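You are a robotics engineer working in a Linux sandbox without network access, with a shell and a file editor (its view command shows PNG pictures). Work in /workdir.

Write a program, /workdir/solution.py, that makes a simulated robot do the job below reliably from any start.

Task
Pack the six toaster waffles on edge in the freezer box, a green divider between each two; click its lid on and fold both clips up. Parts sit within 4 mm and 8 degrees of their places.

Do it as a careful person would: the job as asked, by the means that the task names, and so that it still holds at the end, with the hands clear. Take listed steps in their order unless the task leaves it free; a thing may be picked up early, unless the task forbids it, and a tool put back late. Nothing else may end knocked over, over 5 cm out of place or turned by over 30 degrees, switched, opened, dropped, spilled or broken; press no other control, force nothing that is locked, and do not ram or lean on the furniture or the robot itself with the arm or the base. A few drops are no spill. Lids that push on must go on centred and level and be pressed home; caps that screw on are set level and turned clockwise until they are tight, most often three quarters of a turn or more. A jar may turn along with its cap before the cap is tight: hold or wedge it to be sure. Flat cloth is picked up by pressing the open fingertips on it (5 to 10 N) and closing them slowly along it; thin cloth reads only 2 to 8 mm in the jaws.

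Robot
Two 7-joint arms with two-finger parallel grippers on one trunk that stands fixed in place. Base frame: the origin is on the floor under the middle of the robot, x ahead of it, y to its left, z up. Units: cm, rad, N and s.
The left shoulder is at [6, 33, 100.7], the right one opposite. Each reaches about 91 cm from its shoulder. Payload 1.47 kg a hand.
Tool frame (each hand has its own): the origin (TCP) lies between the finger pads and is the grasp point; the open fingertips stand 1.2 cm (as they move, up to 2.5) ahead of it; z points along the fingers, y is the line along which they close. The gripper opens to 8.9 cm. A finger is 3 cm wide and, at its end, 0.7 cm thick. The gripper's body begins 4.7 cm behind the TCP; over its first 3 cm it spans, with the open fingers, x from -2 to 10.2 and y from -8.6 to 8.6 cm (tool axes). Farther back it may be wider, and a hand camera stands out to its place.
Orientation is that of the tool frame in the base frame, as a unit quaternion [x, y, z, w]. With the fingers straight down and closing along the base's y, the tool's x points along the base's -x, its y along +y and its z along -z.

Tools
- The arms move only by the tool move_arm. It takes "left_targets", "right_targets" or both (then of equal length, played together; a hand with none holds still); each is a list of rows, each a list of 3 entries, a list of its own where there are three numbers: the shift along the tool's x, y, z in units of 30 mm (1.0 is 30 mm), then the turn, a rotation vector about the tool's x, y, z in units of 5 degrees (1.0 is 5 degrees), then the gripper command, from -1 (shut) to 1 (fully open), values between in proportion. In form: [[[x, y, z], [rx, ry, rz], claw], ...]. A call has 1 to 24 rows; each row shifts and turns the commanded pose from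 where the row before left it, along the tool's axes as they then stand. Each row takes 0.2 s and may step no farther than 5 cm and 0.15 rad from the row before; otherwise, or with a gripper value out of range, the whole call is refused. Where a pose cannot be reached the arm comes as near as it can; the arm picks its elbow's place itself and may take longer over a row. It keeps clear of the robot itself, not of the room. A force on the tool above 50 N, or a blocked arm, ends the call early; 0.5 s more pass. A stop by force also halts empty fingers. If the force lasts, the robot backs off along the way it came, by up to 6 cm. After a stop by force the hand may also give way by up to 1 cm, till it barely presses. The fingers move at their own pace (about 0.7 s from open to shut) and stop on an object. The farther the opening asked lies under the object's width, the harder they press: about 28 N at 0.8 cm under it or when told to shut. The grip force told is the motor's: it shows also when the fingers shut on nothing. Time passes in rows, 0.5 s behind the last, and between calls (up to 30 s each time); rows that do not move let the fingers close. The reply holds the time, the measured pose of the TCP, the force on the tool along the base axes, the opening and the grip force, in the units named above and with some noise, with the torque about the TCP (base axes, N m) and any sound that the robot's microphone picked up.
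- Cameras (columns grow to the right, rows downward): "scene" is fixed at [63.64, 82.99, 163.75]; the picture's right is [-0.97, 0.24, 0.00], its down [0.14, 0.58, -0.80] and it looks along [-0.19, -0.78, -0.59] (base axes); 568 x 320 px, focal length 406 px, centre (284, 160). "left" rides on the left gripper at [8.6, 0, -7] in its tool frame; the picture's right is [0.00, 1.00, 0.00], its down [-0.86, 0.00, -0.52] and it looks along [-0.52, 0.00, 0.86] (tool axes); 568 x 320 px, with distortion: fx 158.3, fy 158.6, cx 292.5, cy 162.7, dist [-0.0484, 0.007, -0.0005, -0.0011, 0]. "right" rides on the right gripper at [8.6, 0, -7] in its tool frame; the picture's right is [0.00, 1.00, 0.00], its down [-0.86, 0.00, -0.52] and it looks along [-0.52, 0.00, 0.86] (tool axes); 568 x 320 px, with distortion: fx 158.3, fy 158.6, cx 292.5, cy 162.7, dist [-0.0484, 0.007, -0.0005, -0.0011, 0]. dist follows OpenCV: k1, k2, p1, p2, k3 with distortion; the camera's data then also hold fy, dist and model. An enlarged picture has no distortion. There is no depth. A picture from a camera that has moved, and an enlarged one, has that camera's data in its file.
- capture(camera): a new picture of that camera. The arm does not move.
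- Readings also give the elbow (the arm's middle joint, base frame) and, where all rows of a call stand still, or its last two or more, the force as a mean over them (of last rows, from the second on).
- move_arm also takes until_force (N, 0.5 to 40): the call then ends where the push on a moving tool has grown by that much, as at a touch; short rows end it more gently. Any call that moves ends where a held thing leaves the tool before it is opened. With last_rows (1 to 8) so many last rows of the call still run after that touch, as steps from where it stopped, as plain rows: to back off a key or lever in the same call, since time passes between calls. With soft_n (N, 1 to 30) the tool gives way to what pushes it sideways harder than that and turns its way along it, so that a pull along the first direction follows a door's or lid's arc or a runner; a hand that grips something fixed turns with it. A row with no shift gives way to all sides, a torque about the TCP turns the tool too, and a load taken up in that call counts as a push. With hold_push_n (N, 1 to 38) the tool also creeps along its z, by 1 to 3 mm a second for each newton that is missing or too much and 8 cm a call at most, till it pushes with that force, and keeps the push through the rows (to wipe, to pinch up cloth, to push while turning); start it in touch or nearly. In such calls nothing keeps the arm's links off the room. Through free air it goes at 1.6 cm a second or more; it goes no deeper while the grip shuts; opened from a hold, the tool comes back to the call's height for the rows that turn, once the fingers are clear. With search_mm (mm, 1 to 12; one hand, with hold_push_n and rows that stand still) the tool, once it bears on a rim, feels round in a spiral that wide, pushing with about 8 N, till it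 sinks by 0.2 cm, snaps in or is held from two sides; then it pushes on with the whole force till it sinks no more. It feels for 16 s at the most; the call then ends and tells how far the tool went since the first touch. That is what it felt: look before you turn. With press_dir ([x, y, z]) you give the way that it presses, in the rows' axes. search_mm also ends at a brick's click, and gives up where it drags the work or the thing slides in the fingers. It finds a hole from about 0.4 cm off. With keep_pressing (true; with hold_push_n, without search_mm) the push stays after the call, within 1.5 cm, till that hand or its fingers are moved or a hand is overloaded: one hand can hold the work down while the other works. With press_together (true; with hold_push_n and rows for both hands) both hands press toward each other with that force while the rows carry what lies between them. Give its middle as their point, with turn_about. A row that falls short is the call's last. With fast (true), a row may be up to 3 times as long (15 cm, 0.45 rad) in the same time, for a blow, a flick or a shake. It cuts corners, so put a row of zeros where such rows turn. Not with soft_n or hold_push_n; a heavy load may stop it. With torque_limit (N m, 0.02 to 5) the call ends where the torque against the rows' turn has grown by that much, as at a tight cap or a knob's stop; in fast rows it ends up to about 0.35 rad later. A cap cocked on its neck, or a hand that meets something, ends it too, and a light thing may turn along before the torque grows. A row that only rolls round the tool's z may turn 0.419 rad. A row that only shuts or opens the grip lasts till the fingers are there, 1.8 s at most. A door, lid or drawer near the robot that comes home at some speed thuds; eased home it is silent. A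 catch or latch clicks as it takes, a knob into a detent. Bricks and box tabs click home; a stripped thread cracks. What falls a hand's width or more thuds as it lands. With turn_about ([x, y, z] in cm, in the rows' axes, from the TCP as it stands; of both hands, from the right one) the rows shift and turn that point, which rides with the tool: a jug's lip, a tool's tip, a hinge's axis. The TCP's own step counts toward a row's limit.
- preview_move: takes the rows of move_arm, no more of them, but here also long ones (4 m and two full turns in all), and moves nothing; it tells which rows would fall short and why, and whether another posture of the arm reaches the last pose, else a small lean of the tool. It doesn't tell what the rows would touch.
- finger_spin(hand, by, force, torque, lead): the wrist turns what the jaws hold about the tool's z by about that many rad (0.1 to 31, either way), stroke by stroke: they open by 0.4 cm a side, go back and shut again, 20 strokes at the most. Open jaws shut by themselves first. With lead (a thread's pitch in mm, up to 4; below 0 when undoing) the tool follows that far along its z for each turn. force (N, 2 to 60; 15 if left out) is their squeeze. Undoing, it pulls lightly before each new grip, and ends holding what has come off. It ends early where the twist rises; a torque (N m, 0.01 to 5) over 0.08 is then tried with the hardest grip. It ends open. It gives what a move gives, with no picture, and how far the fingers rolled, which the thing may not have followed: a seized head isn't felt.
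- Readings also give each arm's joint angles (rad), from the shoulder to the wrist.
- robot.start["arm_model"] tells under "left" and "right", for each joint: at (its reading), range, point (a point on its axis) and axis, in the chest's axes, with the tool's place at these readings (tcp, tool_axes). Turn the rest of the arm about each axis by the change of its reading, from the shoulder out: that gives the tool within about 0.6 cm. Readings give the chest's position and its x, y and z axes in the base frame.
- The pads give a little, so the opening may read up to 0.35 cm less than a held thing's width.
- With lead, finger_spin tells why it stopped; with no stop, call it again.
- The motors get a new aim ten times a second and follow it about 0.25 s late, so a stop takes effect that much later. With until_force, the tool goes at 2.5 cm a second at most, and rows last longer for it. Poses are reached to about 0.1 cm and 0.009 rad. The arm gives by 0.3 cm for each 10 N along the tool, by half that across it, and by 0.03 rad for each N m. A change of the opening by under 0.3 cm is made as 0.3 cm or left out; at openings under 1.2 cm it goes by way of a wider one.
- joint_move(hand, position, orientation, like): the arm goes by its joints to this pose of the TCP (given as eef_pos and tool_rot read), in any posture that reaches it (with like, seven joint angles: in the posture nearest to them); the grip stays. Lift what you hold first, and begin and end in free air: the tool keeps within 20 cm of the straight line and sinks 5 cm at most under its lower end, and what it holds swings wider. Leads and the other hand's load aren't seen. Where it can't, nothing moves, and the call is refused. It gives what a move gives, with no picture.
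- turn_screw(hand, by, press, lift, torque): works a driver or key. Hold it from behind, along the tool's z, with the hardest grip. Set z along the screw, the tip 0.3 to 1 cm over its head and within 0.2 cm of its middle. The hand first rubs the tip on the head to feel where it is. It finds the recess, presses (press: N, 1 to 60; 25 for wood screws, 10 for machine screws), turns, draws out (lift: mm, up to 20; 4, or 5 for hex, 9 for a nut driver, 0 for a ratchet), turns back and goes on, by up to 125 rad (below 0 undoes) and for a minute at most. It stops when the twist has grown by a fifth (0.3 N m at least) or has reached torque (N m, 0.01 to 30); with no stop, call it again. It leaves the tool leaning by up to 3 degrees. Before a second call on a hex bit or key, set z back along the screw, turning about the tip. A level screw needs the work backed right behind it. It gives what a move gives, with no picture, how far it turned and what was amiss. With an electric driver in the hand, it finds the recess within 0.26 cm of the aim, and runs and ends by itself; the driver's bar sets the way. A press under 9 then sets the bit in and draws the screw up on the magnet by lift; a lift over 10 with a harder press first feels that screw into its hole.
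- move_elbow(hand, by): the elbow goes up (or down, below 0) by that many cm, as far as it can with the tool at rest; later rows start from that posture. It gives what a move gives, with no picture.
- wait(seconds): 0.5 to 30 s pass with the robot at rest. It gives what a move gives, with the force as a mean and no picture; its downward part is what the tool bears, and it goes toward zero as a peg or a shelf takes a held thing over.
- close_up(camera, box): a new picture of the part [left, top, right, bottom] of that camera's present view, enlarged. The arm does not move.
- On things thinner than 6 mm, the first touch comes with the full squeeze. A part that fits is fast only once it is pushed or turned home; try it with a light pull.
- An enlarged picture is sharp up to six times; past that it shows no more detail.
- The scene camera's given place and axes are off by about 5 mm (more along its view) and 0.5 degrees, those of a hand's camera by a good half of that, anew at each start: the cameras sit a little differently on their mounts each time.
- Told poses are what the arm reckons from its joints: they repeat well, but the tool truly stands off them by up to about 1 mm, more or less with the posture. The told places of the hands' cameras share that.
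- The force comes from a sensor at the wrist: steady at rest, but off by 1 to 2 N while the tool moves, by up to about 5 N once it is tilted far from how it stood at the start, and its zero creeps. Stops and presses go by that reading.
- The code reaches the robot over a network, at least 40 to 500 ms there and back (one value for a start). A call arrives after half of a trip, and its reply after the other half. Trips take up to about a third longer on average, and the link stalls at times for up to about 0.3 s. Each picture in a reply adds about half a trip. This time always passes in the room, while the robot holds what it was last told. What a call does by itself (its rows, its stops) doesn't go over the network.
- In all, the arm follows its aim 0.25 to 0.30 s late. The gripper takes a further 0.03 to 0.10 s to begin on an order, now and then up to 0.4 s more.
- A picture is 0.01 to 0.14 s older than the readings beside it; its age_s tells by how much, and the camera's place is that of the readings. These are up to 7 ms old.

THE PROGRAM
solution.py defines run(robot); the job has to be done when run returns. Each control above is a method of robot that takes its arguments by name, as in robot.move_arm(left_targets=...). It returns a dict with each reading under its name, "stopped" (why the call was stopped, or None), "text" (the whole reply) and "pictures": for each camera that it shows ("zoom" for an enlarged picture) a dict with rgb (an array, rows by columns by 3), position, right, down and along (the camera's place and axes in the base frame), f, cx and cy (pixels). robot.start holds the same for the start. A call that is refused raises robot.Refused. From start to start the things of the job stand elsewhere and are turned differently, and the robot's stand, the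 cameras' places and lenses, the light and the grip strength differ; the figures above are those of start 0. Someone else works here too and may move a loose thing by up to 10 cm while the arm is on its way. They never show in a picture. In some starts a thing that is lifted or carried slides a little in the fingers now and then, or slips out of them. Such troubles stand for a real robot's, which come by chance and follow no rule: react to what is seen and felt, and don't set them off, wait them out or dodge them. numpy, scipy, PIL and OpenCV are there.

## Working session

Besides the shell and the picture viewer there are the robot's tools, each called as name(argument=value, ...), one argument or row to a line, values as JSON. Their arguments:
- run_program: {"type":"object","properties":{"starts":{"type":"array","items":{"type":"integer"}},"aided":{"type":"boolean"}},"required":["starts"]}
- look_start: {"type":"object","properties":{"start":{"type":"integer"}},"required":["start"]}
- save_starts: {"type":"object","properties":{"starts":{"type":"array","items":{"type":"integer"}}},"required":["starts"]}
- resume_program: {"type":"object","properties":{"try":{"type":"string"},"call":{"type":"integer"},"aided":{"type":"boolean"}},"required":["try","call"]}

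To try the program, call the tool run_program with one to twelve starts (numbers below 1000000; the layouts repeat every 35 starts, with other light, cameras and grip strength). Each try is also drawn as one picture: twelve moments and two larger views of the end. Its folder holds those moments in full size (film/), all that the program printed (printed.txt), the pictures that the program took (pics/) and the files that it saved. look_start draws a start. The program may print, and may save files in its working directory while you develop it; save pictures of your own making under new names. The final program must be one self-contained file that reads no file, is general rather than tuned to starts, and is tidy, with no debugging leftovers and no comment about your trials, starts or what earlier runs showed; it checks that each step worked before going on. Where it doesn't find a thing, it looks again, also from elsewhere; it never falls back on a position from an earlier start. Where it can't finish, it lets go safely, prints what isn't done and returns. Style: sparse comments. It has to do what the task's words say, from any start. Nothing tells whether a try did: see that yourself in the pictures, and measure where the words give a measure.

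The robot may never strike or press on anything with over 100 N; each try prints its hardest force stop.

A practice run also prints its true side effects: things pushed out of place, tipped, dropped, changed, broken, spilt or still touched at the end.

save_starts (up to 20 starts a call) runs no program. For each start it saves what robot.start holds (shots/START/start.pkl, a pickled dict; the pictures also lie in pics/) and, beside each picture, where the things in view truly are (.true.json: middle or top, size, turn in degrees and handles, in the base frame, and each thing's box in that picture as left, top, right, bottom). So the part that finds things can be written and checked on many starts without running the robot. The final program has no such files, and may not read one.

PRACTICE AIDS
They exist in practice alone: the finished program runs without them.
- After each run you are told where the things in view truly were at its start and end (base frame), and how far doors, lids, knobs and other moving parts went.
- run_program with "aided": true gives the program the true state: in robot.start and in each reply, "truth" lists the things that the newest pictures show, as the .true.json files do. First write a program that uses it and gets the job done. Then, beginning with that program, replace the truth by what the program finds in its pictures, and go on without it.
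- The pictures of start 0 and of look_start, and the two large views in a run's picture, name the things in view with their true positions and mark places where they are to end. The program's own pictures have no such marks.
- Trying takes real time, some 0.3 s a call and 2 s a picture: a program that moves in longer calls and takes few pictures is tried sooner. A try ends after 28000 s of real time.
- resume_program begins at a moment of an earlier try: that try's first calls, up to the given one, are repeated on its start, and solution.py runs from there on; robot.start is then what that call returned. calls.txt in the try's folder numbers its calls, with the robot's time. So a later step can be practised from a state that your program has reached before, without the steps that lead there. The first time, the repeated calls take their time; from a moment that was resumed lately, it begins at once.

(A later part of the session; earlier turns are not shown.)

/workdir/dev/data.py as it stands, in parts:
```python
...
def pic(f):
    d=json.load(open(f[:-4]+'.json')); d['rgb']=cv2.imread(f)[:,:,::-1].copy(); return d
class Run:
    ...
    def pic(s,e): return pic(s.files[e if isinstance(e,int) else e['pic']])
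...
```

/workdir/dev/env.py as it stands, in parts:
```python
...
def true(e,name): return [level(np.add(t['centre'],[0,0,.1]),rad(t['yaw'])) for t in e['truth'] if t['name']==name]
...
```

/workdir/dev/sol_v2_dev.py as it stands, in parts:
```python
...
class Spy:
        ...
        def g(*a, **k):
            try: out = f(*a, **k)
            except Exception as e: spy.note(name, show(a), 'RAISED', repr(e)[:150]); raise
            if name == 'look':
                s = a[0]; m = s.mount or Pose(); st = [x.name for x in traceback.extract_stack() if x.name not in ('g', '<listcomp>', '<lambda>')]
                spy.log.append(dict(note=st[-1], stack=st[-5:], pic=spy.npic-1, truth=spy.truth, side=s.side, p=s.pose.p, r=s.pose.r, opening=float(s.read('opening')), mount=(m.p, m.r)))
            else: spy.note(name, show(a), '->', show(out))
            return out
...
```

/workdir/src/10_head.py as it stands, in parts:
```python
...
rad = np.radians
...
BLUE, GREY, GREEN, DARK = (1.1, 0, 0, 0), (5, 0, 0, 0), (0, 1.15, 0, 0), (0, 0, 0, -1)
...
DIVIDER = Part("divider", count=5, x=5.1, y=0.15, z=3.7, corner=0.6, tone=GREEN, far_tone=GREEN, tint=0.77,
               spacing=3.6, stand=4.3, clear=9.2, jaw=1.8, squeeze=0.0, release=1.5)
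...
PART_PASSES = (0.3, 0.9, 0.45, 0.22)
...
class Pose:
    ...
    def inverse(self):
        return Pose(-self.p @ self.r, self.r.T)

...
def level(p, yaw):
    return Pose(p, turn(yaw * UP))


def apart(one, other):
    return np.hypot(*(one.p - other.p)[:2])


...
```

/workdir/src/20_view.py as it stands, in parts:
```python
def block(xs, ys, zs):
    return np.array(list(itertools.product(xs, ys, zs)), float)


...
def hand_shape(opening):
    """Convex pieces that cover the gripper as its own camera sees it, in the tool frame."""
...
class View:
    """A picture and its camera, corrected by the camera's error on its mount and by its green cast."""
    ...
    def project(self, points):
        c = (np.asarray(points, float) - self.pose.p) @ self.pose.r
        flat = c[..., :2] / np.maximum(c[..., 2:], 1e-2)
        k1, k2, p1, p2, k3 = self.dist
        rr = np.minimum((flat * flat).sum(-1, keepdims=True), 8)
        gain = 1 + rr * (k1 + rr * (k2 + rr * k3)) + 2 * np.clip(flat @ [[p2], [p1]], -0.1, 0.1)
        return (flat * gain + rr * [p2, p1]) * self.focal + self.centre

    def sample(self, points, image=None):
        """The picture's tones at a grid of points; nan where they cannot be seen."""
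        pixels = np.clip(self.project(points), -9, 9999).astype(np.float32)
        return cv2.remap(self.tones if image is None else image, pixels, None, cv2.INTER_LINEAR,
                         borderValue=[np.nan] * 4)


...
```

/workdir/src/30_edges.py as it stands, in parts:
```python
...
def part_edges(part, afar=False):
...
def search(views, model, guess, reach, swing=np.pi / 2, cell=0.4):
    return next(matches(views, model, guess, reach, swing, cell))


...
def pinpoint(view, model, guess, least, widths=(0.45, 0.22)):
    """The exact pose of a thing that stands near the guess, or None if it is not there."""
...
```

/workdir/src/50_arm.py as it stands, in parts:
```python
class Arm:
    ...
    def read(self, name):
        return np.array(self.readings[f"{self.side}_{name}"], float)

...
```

```bash
cd /workdir && python - <<'E'
exec(open('/workdir/dev/env.py').read())
r=Run('042_start3068'); E={e['pic']:e for e in r.log if 'stack' in e}
e=E[14]; w=View(r.pic(e),Pose(*e['mount']),(),.03); d=level([43.55,-16.58,95.4],rad(-48))
for y in(0,.5):
    P=d(block(np.arange(-5.6,-1.5,.4),[y],[3.7])[None]); print(w.sample(P,w.rgb)[0].T,(w.sample(P)@GREEN).round(2),sep='\n')
E
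```

```text
[[ 78 137 105 254 255 254 253 203 100 104 109]
 [ 55  91  77 255 255 255 255 250 137 133 135]
 [ 25  35  22 190 194 199 199 146  65  63  63]]
[[-0.23 -0.3  -0.16  0.04  0.02  0.03  0.06  0.92  1.08  1.02  0.97]]
[[255 131 113  90 255 254 254 253 252 253 252]
 [242  87  77  74 252 255 255 253 251 254 252]
 [155  30  30  43 160 172 194 212 224 254 253]]
[[-0.02 -0.3  -0.27 -0.12  0.01  0.02  0.02  0.03  0.04  0.03  0.04]]
```

```bash
cd /workdir && python - <<'E'
exec(open('/workdir/dev/env.py').read())
import re
P=lambda s:(lambda w:level([float(x) for x in w[:3]],rad(float(w[3][1:]))))(s.split())
r=Run('042_start3068'); E={e['pic']:e for e in r.log if 'stack' in e}
for l in open(r.dir+'/log.txt'):
    if 'close_up' in l and l[0]!='#': k=int(l.split()[-1])
    if not l.startswith('# sight_part'): continue
    e=E[k]; g=P(re.findall('<(.*?)>',l)[0]); d=min(true(e,'divider'),key=lambda t:apart(t,g)); o=[]
    for pad in (0,45,70):
        p=dict(r.pic(e)); p['rgb']=np.vstack([np.tile(np.uint8([200,170,100]),(pad,p['rgb'].shape[1],1)),p['rgb']]); p['cy']+=pad
        w=View(p,Pose(*e['mount']),[Pose(e['p'],e['r'])(s) for s in hand_shape(e['opening'])],.03); M=part_edges(DIVIDER)
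        f=pinpoint(w,M,g,.55,PART_PASSES)
        o.append(f"{d.inverse()(f.p)[0] if f else 9:5.2f} true {search([w],M,d,.35,.03,.15)[1]:.2f} off {search([w],M,d*Pose([2,0,0]),.35,.03,.15)[1]:.2f}")
    print(k,*o,'px to 7.5: %d'%(70-w.project(g([7.5,0,3.7]))[1]),sep=' | ')
E
```

```text
14 |  0.14 true 0.83 off 0.87 |  0.14 true 0.83 off 0.72 |  0.14 true 0.83 off 0.72 | px to 7.5: 51
15 |  0.11 true 0.71 off 0.48 |  0.11 true 0.71 off 0.48 |  0.11 true 0.71 off 0.48 | px to 7.5: 47
16 |  2.08 true 0.82 off 0.86 |  0.12 true 0.82 off 0.72 |  0.12 true 0.82 off 0.72 | px to 7.5: 48
27 |  0.16 true 0.86 off 0.83 |  0.16 true 0.86 off 0.69 |  0.16 true 0.86 off 0.69 | px to 7.5: 48
30 |  0.16 true 0.85 off 0.86 |  0.16 true 0.85 off 0.71 |  0.16 true 0.85 off 0.71 | px to 7.5: 47
31 |  0.14 true 0.73 off 0.50 |  0.14 true 0.73 off 0.50 |  0.14 true 0.73 off 0.50 | px to 7.5: 50
32 |  0.17 true 0.83 off 0.83 |  0.17 true 0.83 off 0.69 |  0.17 true 0.83 off 0.69 | px to 7.5: 48
35 |  1.94 true 0.77 off 0.86 |  0.13 true 0.77 off 0.72 |  0.13 true 0.77 off 0.72 | px to 7.5: 49
36 |  0.14 true 0.70 off 0.47 |  0.14 true 0.70 off 0.47 |  0.14 true 0.70 off 0.47 | px to 7.5: 48
37 |  0.11 true 0.83 off 0.78 |  0.11 true 0.83 off 0.65 |  0.11 true 0.83 off 0.65 | px to 7.5: 47
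40 |  1.91 true 0.74 off 0.88 |  9.00 true 0.74 off 0.73 |  9.00 true 0.74 off 0.73 | px to 7.5: 47
41 |  0.09 true 0.69 off 0.49 |  0.09 true 0.69 off 0.49 |  0.09 true 0.69 off 0.49 | px to 7.5: 49
42 |  2.01 true 0.79 off 0.88 |  0.05 true 0.79 off 0.73 |  0.05 true 0.79 off 0.73 | px to 7.5: 48
53 |  9.00 true 0.86 off 0.81 |  0.16 true 0.86 off 0.68 |  0.16 true 0.86 off 0.68 | px to 7.5: 48
54 |  0.16 true 0.71 off 0.52 |  0.16 true 0.71 off 0.52 |  0.16 true 0.71 off 0.52 | px to 7.5: 50
55 |  2.10 true 0.79 off 0.87 |  0.17 true 0.79 off 0.72 |  0.17 true 0.79 off 0.72 | px to 7.5: 48
```

```bash
cd /workdir && wc -l src/* && grep -n "look_closely" -A40 src/60_job.py | head -120
```

```text
  137 src/10_head.py
   67 src/20_view.py
  185 src/30_edges.py
   57 src/40_mount.py
  161 src/50_arm.py
  517 src/60_job.py
 1124 total
167:    def look_closely(self, part, pose):
168-        return self.arm.look(pose(block((-6, 6), (-5, 5), (-part.z, part.z))))
169-
170-    def sight_part(self, part, pose):
171:        return pinpoint(self.look_closely(part, pose), part_edges(part), pose, 0.55, PART_PASSES)
172-
173-    def approach_box(self, stance):
174-        """Bring the tool to this pose over the box, wherever that stands now. Returns a picture from there."""
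175-        for _ in range(4):
176-            self.arm.travel(self.box * stance, COUNTER + stance.p[2] + SAG)
177-            view = self.arm.look(self.box(BOX_SIGHT))
178-            expected, found = self.box, pinpoint(view, box_edges, self.box, 0.4)
179-            self.box = found or self.locate_box()
180-            if found and agree(found, expected, 0.8):
181-                return view
182-        raise Stuck("the box cannot be made out")
183-
184-    def take_up(self, pose, corners):
185-        """Note that the hand has gripped the thing at this pose. Returns the tool's pose on it."""
186-        hold = pose.inverse() * self.arm.pose
187-        self.way_back, self.arm.load = self.arm.aim, [hold.inverse()(corners)]
188-        return hold
189-
190-    def pick(self, part, item, hold):
191-        """Grip the part where it stands. Returns the tool's pose on it."""
192-        arm = self.arm
193-        for _ in range(3):
194-            arm.travel(item * hold + 4.5 * UP, jaw=part.jaw)
195-            expected, item = item, self.sight_part(part, item)
196-            if not item:
197-                self.misses.append(expected)
198-                raise Setback(f"a {part.name} is not where it was")
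199-            if agree(item, expected):
200-                break
201-        return self.grasp(part, item, hold)
202-
203-    def grasp(self, part, item, hold):
204-        arm = self.arm
205-        if arm.move(item * hold + 3.2 * UP, item * hold, until_force=4):
206-            raise Setback(f"the fingers met something beside a {part.name}")
207-        if arm.grip(part.squeeze) < part.y:
208-            raise Setback(f"the fingers missed a {part.name}")
209-        taken = self.take_up(item, bulk(part))
210-        arm.move(arm.aim + 3.5 * UP, step=1)
211-        return Pose(taken.p * [1, 0, 1], hold.r)
--
269:        crown = self.look_closely(part, slot).sample(slot(grid((1, 0), 7, 0.08, part.z)))
270-        return np.nan_to_num(crown @ part.tone).mean(1).max() > part.tint
271-
272-    def askew_lie(self, slot, free):
273-        """The tilt and pose of a divider that has fallen into the box at this slot but is not seated, if one has."""
274-        packed = [self.slot(DIVIDER, y)(bulk(DIVIDER) * [1, 2, 1]) for y in offsets(DIVIDER, PITCH) if y not in free]
275-        views, points, lies = self.arm.survey(slot, packed), grid((0, 8.6), 28, 0.25, 0)[:38, :, [0, 2, 1]], []
276-        for aside in np.linspace(-1.8, 1.8, 19):
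277-            greens = [view.sample(slot(points + [0, aside, 0])) @ GREEN for view in views]
278-            green = np.nan_to_num(np.clip(greens, 0, 1) - 0.6).mean(0)
279-            for lie in ((0, 0, 0), *ASKEW):
280-                inside = green[(abs(askew(*lie).inverse()(points)) < [DIVIDER.x, 1, DIVIDER.z]).all(-1)]
281-                lies.append((inside.sum() / np.sqrt(inside.size), aside, lie))
282-        score, aside, lie = max(lies)
283-        if score < 1.5 or (lie[0] == 0 and abs(aside) < 0.5):
284-            return None
285-        return lie[0], slot * Pose([0, aside, 0]) * askew(*lie)
286-
287-    def retrieve(self, slot, home, free):
288-        """Take a divider that has fallen askew into the box back to its holder. Returns whether there was one."""
289-        for attempt in range(7):
290-            lie = self.askew_lie(slot, free)
291-            if not lie:
292-                return attempt > 0
293-            tilt, pose = lie
294-            hold, goal = part_hold(DIVIDER, np.clip(33, 5 - tilt, 65 - tilt)), home.facing(slot.yaw)
295-            if tilt == 90:
296-                # The hand cannot turn it level in one go, so it is first stood on a corner.
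297-                hold, goal = hold + [3.9, 0, 0], slot * askew(*ASKEW[1])
298-            if self.arm.slack(pose * hold + 3 * UP, goal * hold + 3 * UP) < 0.6:
299-                break
300-            try:
301-                self.arm.travel(pose * hold + 8 * UP, jaw=DIVIDER.jaw)
302-                self.grasp(DIVIDER, pose, hold)
303-                self.way_back = goal * hold + 0.4 * UP
304-                self.put_back(DIVIDER.release)
305-            except Setback as setback:
306-                self.recover(setback, DIVIDER.release)
307-        raise Stuck("a divider lies askew in the box")
308-
309-    def transfer(self, part, stock, free):
```

```bash
cd /workdir && cat dev/mk.sh && ls dev && ls
```

```text
#!/bin/sh
# dev/mk.sh [extra.py]: dev build with Spy; dev/mk.sh final: the plain program
cd /workdir
if [ "$1" = final ]; then cat src/*.py > solution.py; else cat src/*.py dev/spy.py dev/hooks.py $1 > solution.py; fi
python -m py_compile solution.py && wc -l solution.py
aided1.py
aided2.py
base.py
cal0.py
cal1.py
cast.pkl
data.py
endcheck.py
env.py
exp_grip.py
feas.py
final_v41.py
final_v42.py
final_v43.py
hooks.py
lay.py
lg.sh
m4.npy
mk.sh
mont.py
mounts.pkl
moved.py
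moves.py
old_arm.py
packed.py
pk.py
plain.py
pm.py
q1.py
q2.py
q3.py
ref.pkl
rep.py
rows.pkl
sol_aided1.py
sol_aided2.py
sol_v2_dev.py
spy.py
src_v1
src_v2
src_v3
src_v4
src_v41
src_v42
sum.py
t_beside.py
t_box.py
t_carve.py
t_cast.py
t_cast2.py
t_clip.py
t_drop.py
t_ends.py
t_fit.py
t_glob.py
t_hand.py
t_hull.py
t_hull2.py
t_hull3.py
t_lid.py
t_lies.py
t_light.py
t_marg.py
t_mount.py
t_pack.py
t_plan.py
t_planes.py
t_ref.py
t_retr.py
t_row0.py
t_row1.py
t_row2.py
t_row3.py
t_scene.py
t_seat.py
t_seat2.py
t_seat3.py
t_sil.py
t_single.py
t_slide.py
t_survey.py
t_tone.py
t_w.py
t_wb.py
t_wb2.py
t_wb3.py
t_wb4.py
t_wb5.py
t_x.py
t_x2.py
t_x3.py
t_x4.py
t_y.py
x_drops.py
x_drops2.py
x_drops3.py
x_faults.py
x_res.py
x_survey.py
__pycache__
dev
pics
runs
shots
solution.py
src
start0
v
```

```bash
cd /workdir && cat src/10_head.py src/20_view.py src/50_arm.py
```

```text
"""Pack six waffles and five dividers in the freezer box, click its lid on and shut both clips."""
import itertools
from collections import namedtuple
from contextlib import suppress

import cv2
import numpy as np
from scipy.ndimage import gaussian_filter1d
from scipy.optimize import least_squares, linear_sum_assignment
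from scipy.spatial.transform import Rotation

# Sizes in cm. A thing's x runs across the box or rack, its y along it.
COUNTER = 91.1
BOX_X, BOX_Y, BOX_H, WALL, FLOOR, PITCH, ENTRY = 5.5, 9.6, 6.6, 0.3, 0.4, 3.1, 8.0
HINGE_X, HINGE_H, CLIP_LEN, CLIP_Y, SHUT_WIDTH = 6.25, 4.8, 2.65, 2.4, 13.2
LID_H, LID_SEAT, HANDLE_X, HANDLE_Y = 5.0, 6.25, 0.8, 3.5
ARM_LENGTH, WRIST_BACK, WRIST_SIDE = 64.88, 24.68, 7.6
CAMERA_AT, CAMERA_AXIS = np.array([8.6, 0, -7.0]), np.array([-0.52, 0, 0.855])
EASY_POSTURE = [0, -0.5, 0, 1.8, 0, 1.8, 0]
FULL_OPEN, FINGER_HALF = 8.9, 1.5
# Extra height on the way, for a part that has slid down in the fingers.
SAG = 1.8
UP = np.array([0, 0, 1.0])
rad = np.radians

# The counter's green over its red, and the log level at which a colour saturates.
COUNTER_GREEN, WHITE = 0.83, 5.572
# Weights on a picture's tones under which a thing stands out from its ground by about 1.
BLUE, GREY, GREEN, DARK = (1.1, 0, 0, 0), (5, 0, 0, 0), (0, 1.15, 0, 0), (0, 0, 0, -1)
GOLD, BRIGHT_GOLD = (0, 0, 4.5, 0.15), (0, 0, 4.5, 0.8)

Part = namedtuple("Part", "name count x y z corner tone far_tone tint spacing stand clear jaw squeeze release")
DIVIDER = Part("divider", count=5, x=5.1, y=0.15, z=3.7, corner=0.6, tone=GREEN, far_tone=GREEN, tint=0.77,
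               spacing=3.6, stand=4.3, clear=9.2, jaw=1.8, squeeze=0.0, release=1.5)
WAFFLE = Part("waffle", count=6, x=4.95, y=0.85, z=4.95, corner=4.95, tone=GOLD, far_tone=BRIGHT_GOLD, tint=1.9,
              spacing=3.7, stand=5.75, clear=12.2, jaw=2.7, squeeze=1.63, release=2.05)

# How freely a fit may shift and turn a thing.
LYING = np.array([1, 1, 0, 0, 0, 0.2])
HANGING = np.array([1, 1, 0.4, 0.03, 0.03, 0.2])
# A narrow first pass centres the model on a thin part before its ends are sought.
PART_PASSES = (0.3, 0.9, 0.45, 0.22)

# Tilt, shift and rise of a divider that has fallen into its slot: on the rim, on a corner, on end.
ASKEW = ((14, -0.5, 4.7), (39, 0.5, 3.5), (90, 0.5, 1.4), (-14, 0.5, 4.7), (-39, -0.5, 3.5), (90, -0.5, 1.4))
NUDGES = ((0, 0), (0, 0.2), (0, -0.2), (-0.25, 0), (0.25, 0), (0, 0.4), (0, -0.4))
# A fingertip's way up a clip: its distance from the box's middle and the share of its rise.
FOLD = ((9.2, 0), (8.4, 0), (8.4, 0), (8.3, 0.16), (8.1, 0.32), (7.8, 0.48), (7.4, 0.66), (7.05, 0.85), (6.87, 1))


class Setback(Exception):
    """A step went wrong and may be tried again."""


class Slip(Setback):
    """The held thing has slipped out of the fingers."""


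class Stuck(Exception):
    """The job cannot go on."""


def turn(vector):
    return Rotation.from_rotvec(vector).as_matrix()


def turn_vector(matrix):
    return Rotation.from_matrix(matrix).as_rotvec()


def wrap(angle, period=2 * np.pi):
    return (angle + period / 2) % period - period / 2


def bearing(vector):
    return np.arctan2(vector[1], vector[0])


class Pose:
    def __init__(self, p=(0, 0, 0), r=None):
        self.p = np.array(p, float)
        self.r = np.eye(3) if r is None else r

    def __call__(self, points):
        return np.asarray(points, float) @ self.r.T + self.p

    def __mul__(self, other):
        return Pose(self(other.p), self.r @ other.r)

    def __add__(self, shift):
        return Pose(self.p + shift, self.r)

    def inverse(self):
        return Pose(-self.p @ self.r, self.r.T)

    def at_height(self, z):
        return Pose([self.p[0], self.p[1], z], self.r)

    def facing(self, heading):
        """The same symmetric thing, with its x as near to the heading as can be."""
        return self if np.cos(self.yaw - heading) >= 0 else self * HALF_TURN

    @property
    def yaw(self):
        return bearing(self.r[:, 0])


HALF_TURN = Pose(r=turn(np.pi * UP))


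def level(p, yaw):
    return Pose(p, turn(yaw * UP))


def apart(one, other):
    return np.hypot(*(one.p - other.p)[:2])


def agree(one, other, distance=0.6):
    return apart(one, other) < distance and abs(wrap(one.yaw - other.yaw, np.pi)) < distance / 9


def offsets(part, spacing):
    return [spacing * (k - (part.count - 1) / 2) for k in range(part.count)]


def hand_frame(heading, lean=0.0, roll=0.0):
    """Fingers down, camera toward the heading; lean swings the tips that way, roll to its left."""
    return turn(heading * UP) @ turn([np.pi + roll, 0, 0]) @ turn([0, lean, 0])


def hand_heading(r):
    return np.arctan2(r[1, 0] + r[0, 1], r[0, 0] - r[1, 1])


def tips_ahead(opening):
    return np.interp(opening, [0, 2, 4, 6, 7, FULL_OPEN], [2.47, 2.42, 2.27, 1.97, 1.75, 1.2])


def block(xs, ys, zs):
    return np.array(list(itertools.product(xs, ys, zs)), float)


def bulk(part):
    return block((-part.x, part.x), (-part.y, part.y), (-part.z, part.z))


BOX_BULK = block((-BOX_X, BOX_X), (-BOX_Y, BOX_Y), (0, 9))
BOX_SIGHT = block((-10, 10), (-10.5, 10.5), (4, 7))
LID_BULK = block((-BOX_X - 0.3, BOX_X + 0.3), (-BOX_Y - 0.3, BOX_Y + 0.3), (0, LID_H))


def hand_shape(opening):
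    """Convex pieces that cover the gripper as its own camera sees it, in the tool frame."""
    y, z = opening / 2, tips_ahead(opening)
    finger = np.vstack([block((-1.6, 1.6), (y - 0.05, y + 0.95), [z + 0.12]),
                        block((-1.6, 1.6), (y - 0.05, y + 1.55), (z - 0.7, z - 5))])
    links = np.vstack([block((-1.6, 1.8), (y, y + 2.6), [z - 3.6]), block((-2, 2.1), (0.4 * y, 5.4 + 0.7 * y), [-5.2])])
    return [finger, finger * [1, -1, 1], links, links * [1, -1, 1], block((-2, 3.1), (-9, 9), (-5, -8))]


class View:
    """A picture and its camera, corrected by the camera's error on its mount and by its green cast."""

    def __init__(self, picture, mount=None, hidden=(), cast=0.0):
        self.picture, self.rgb = picture, np.ascontiguousarray(picture["rgb"], np.uint8)
        self.focal = np.array([picture["f"], picture.get("fy", picture["f"])])
        self.centre = np.array([picture["cx"], picture["cy"]]) - 0.5
        self.dist = np.array(picture.get("dist", np.zeros(5)), float)
        axes = np.column_stack([picture["right"], picture["down"], picture["along"]])
        self.told = Pose(picture["position"], Rotation.from_matrix(axes).as_matrix())
        self.pose = self.told * (mount or Pose())
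        red, green, blue = cv2.split(np.log(cv2.GaussianBlur(self.rgb.astype(np.float32), (0, 0), 0.7) + 8))
        green -= cast
        gold = 2 * green - red - blue - 2.5 * np.maximum(green - red + 0.08, 0)
        lead = np.minimum(green + 0.08, WHITE) - np.maximum(red, blue)
        self.tones = np.dstack([blue - red, np.tanh(np.maximum(5 * lead, 0.8 * lead)), np.maximum(gold, 0), red])
        self.hide(hidden)

    def hide(self, shapes):
        mask = np.zeros(self.rgb.shape[:2], np.uint8)
        for points in shapes:
            pixels = self.project(np.linspace(points[:, None], points[None], 5)).reshape(-1, 2)
            cv2.fillConvexPoly(mask, cv2.convexHull(np.clip(pixels, -9999, 9999).astype(np.int32)), 1)
        self.tones[mask > 0] = np.nan

    def project(self, points):
        c = (np.asarray(points, float) - self.pose.p) @ self.pose.r
        flat = c[..., :2] / np.maximum(c[..., 2:], 1e-2)
        k1, k2, p1, p2, k3 = self.dist
        rr = np.minimum((flat * flat).sum(-1, keepdims=True), 8)
        gain = 1 + rr * (k1 + rr * (k2 + rr * k3)) + 2 * np.clip(flat @ [[p2], [p1]], -0.1, 0.1)
        return (flat * gain + rr * [p2, p1]) * self.focal + self.centre

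    def sample(self, points, image=None):
        """The picture's tones at a grid of points; nan where they cannot be seen."""
        pixels = np.clip(self.project(points), -9, 9999).astype(np.float32)
        return cv2.remap(self.tones if image is None else image, pixels, None, cv2.INTER_LINEAR,
                         borderValue=[np.nan] * 4)


def grid(centre, cells, cell, z):
    steps = np.arange(-cells, cells + 1) * cell
    return np.stack(np.broadcast_arrays(centre[0] + steps, centre[1] + steps[:, None], z), -1)


class Arm:
    def __init__(self, robot, side, readings):
        self.robot, self.side, self.readings = robot, side, readings
        model = robot.start["arm_model"][side]
        self.shoulder = np.add(readings["chest position"], model["point"][0])
        self.wrist_sign = -np.sign(np.dot(model["axis"][6], model["tool_axes"][2]))
        self.aim, self.jaw = self.pose, FULL_OPEN
        self.lens = View(robot.start["pictures"][side])
        self.lens.pose = self.pose.inverse() * self.lens.pose
        self.mount, self.cast = None, 0.0
        self.load = []

    def read(self, name):
        return np.array(self.readings[f"{self.side}_{name}"], float)

    @property
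    def pose(self):
        return Pose(self.read("eef_pos"), Rotation.from_quat(self.read("tool_rot")).as_matrix())

    def toward(self, pose):
        return bearing(pose.p - self.shoulder)

    def twist(self, pose):
        return abs(wrap(hand_heading(pose.r) - self.toward(pose)))

    def slack(self, *poses):
        """How much farther the arm could stretch at the worst of these poses."""
        spans = []
        for pose in poses:
            wrist = (pose([0, 0, -WRIST_BACK]) - self.shoulder) @ pose.r
            spans.append(np.hypot(wrist[2], np.hypot(*wrist[:2]) - WRIST_SIDE))
        return ARM_LENGTH - max(spans)

    def within(self, pose):
        """The pose, drawn toward the shoulder till the arm can reach it."""
        for _ in range(200):
            if self.slack(pose) > 0.6:
                break
            pose = pose + (self.shoulder - pose.p) * [0.004, 0.004, 0]
        return pose

    def between(self, start, goal, step):
        """Poses from start to goal, turning the way that the wrist joint has room for."""
        swing = wrap(hand_heading(goal.r) - hand_heading(start.r))
        if abs(swing) > 0.5:
            wrist = (self.wrist_sign * self.read("joint angles")[6]
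                     + wrap(hand_heading(start.r) - hand_heading(self.aim.r))
                     - wrap(self.toward(goal) - self.toward(self.aim)))
            swing = wrap(wrist + swing) - wrist
        rest = turn_vector((turn(swing * UP) @ start.r).T @ goal.r)
        turning = (abs(swing) + np.linalg.norm(rest)) / min(0.138 + step / 500, step / 8)
        count = int(max(np.linalg.norm(goal.p - start.p) / step, turning)) + 1
        return [Pose(start.p + t * (goal.p - start.p), turn(t * swing * UP) @ start.r @ turn(t * rest))
                for t in np.arange(1, count + 1) / count]

    def through(self, goals, step):
        return [pose for start, goal in zip([self.aim, *goals], goals) for pose in self.between(start, goal, step)]

    def rows(self, poses):
        claw = float(np.clip(2 * self.jaw / FULL_OPEN - 1, -1, 1))
        steps = [a.inverse() * b for a, b in zip([self.aim] + poses, poses)]
        return [[(s.p / 3).tolist(), (turn_vector(s.r) / rad(5)).tolist(), claw] for s in steps]

    def move(self, *goals, jaw=None, step=4.0, pressing=False, **options):
        """Go through the goals. Returns whether a touch, felt with until_force, ended the move."""
        if jaw is not None:
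            self.jaw = jaw
        poses = self.through([self.within(pose) for pose in self.through(goals, step)], 4.9)
        for k in range(0, len(poses), 24):
            stopped = drive({self: poses[k:k + 24]}, **options)
            if stopped and "as much as was asked" in stopped:
                return True
            if stopped:
                raise (Slip if "left the tool" in stopped else Setback)(stopped)
            miss = self.aim.inverse() * self.pose
            if pressing:
                continue
            if np.linalg.norm(miss.p) > 0.5 or np.linalg.norm(turn_vector(miss.r)) > 0.04:
                self.aim = self.pose
                raise Setback(f"the {self.side} arm fell short")
            self.aim *= Pose(0.3 * miss.p, turn(0.3 * turn_vector(miss.r)))
        return False

    def travel(self, goal, height=COUNTER + 16.5, jaw=None):
        """Up to the height, across and down to the goal."""
        self.move(*[pose.at_height(height) for pose in (self.aim, goal) if pose.p[2] < height], goal, jaw=jaw)

    def is_wound_up(self):
        """Whether the elbow has swung aside or the upper arm has rolled over."""
        elbow = level(self.shoulder, self.toward(self.pose)).inverse()(self.read("elbow"))
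        return abs(elbow[1]) > 10 or abs(self.read("joint angles")[2]) > 1.3

    def park(self):
        pose = Pose(self.shoulder + [27, 12 * np.sign(self.shoulder[1]), 20], hand_frame(0))
        with suppress(Setback):
            self.travel(pose, COUNTER + 18)
        if self.is_wound_up() and self.pose.p[2] > COUNTER + 17:
            with suppress(self.robot.Refused):
                self.readings.update(self.robot.joint_move(
                    hand=self.side, position=pose.p.tolist(), like=EASY_POSTURE,
                    orientation=Rotation.from_matrix(pose.r).as_quat().tolist()))
                self.aim = self.pose

    def grip(self, width):
        for _ in range(3):
            self.move(self.aim, jaw=width, pressing=True)
            if abs(self.read("opening") - width) < 0.3 or self.read("grip_force") > 2:
                break
        return float(self.read("opening"))

    def view(self, picture, hidden=()):
        return View(picture, self.mount, [*map(self.pose, hand_shape(self.read("opening"))), *hidden], self.cast)

    def look(self, points=None, hidden=()):
        """A new picture, enlarged round these points if some are given."""
        if points is None:
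            return self.view(self.robot.capture(camera=self.side)["pictures"][self.side], hidden)
        pixels = self.lens.project(self.pose.inverse()(points))
        size = np.array(self.lens.rgb.shape[1::-1])
        low = np.clip(pixels.min(0), 0, size - 40)
        frame = [int(v) for v in (*low, *np.clip(pixels.max(0), low + 40, size))]
        return self.view(self.robot.close_up(camera=self.side, box=frame)["pictures"]["zoom"], hidden)

    def look_at(self, spot, distance=27.0, swing=0, lean=23, hidden=()):
        """Look down on the spot, leaning as much more as its distance needs."""
        for lean in range(lean, 66, 6):
            r = hand_frame(self.toward(spot) + rad(swing), rad(lean))
            pose = Pose(spot.at_height(COUNTER + 4).p - r @ (CAMERA_AT + distance * CAMERA_AXIS), r)
            if self.slack(pose) > 1:
                break
        self.travel(pose.at_height(max(pose.p[2], COUNTER + (23 if self.load else 18))))
        return self.look(hidden=[*hidden, *map(self.pose, self.load)])

    def survey(self, spot, hidden=()):
        """Views from above the middle and both ends of a thing."""
        if not self.load:
            self.jaw = FULL_OPEN
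        spot += turn(self.toward(spot) * UP) @ [-4, 0, 0]
        return [self.look_at(spot * Pose([0, y, 0]), 29, hidden=hidden) for y in (-8, 0, 8)]

    def calibrate(self, spot):
        views, tools = [], []
        spot = level(self.shoulder, self.toward(spot)) * Pose([min(apart(spot, Pose(self.shoulder)), 50), 0, 0])
        self.travel(self.aim, jaw=FULL_OPEN)
        for stance in ((24, 75, 25), (24, 0, 0), (34, 0, 46), (24, -75, 25)):
            views.append(self.look_at(spot, *stance))
            tools.append(self.pose)
        self.mount = mount_error([View(view.picture) for view in views], tools)
        self.cast = green_cast(views)


def drive(paths, **options):
    """One call that leads each of these arms through its poses. Returns why it was stopped, if it was."""
    first = next(iter(paths))
    reply = first.robot.move_arm(**{arm.side + "_targets": arm.rows(poses) for arm, poses in paths.items()}, **options)
    first.readings.update(reply, sounds=first.readings["sounds"] + str(reply.get("heard") or ""))
    for arm, poses in paths.items():
        arm.aim = arm.pose if reply["stopped"] else poses[-1]
    return reply["stopped"]
```

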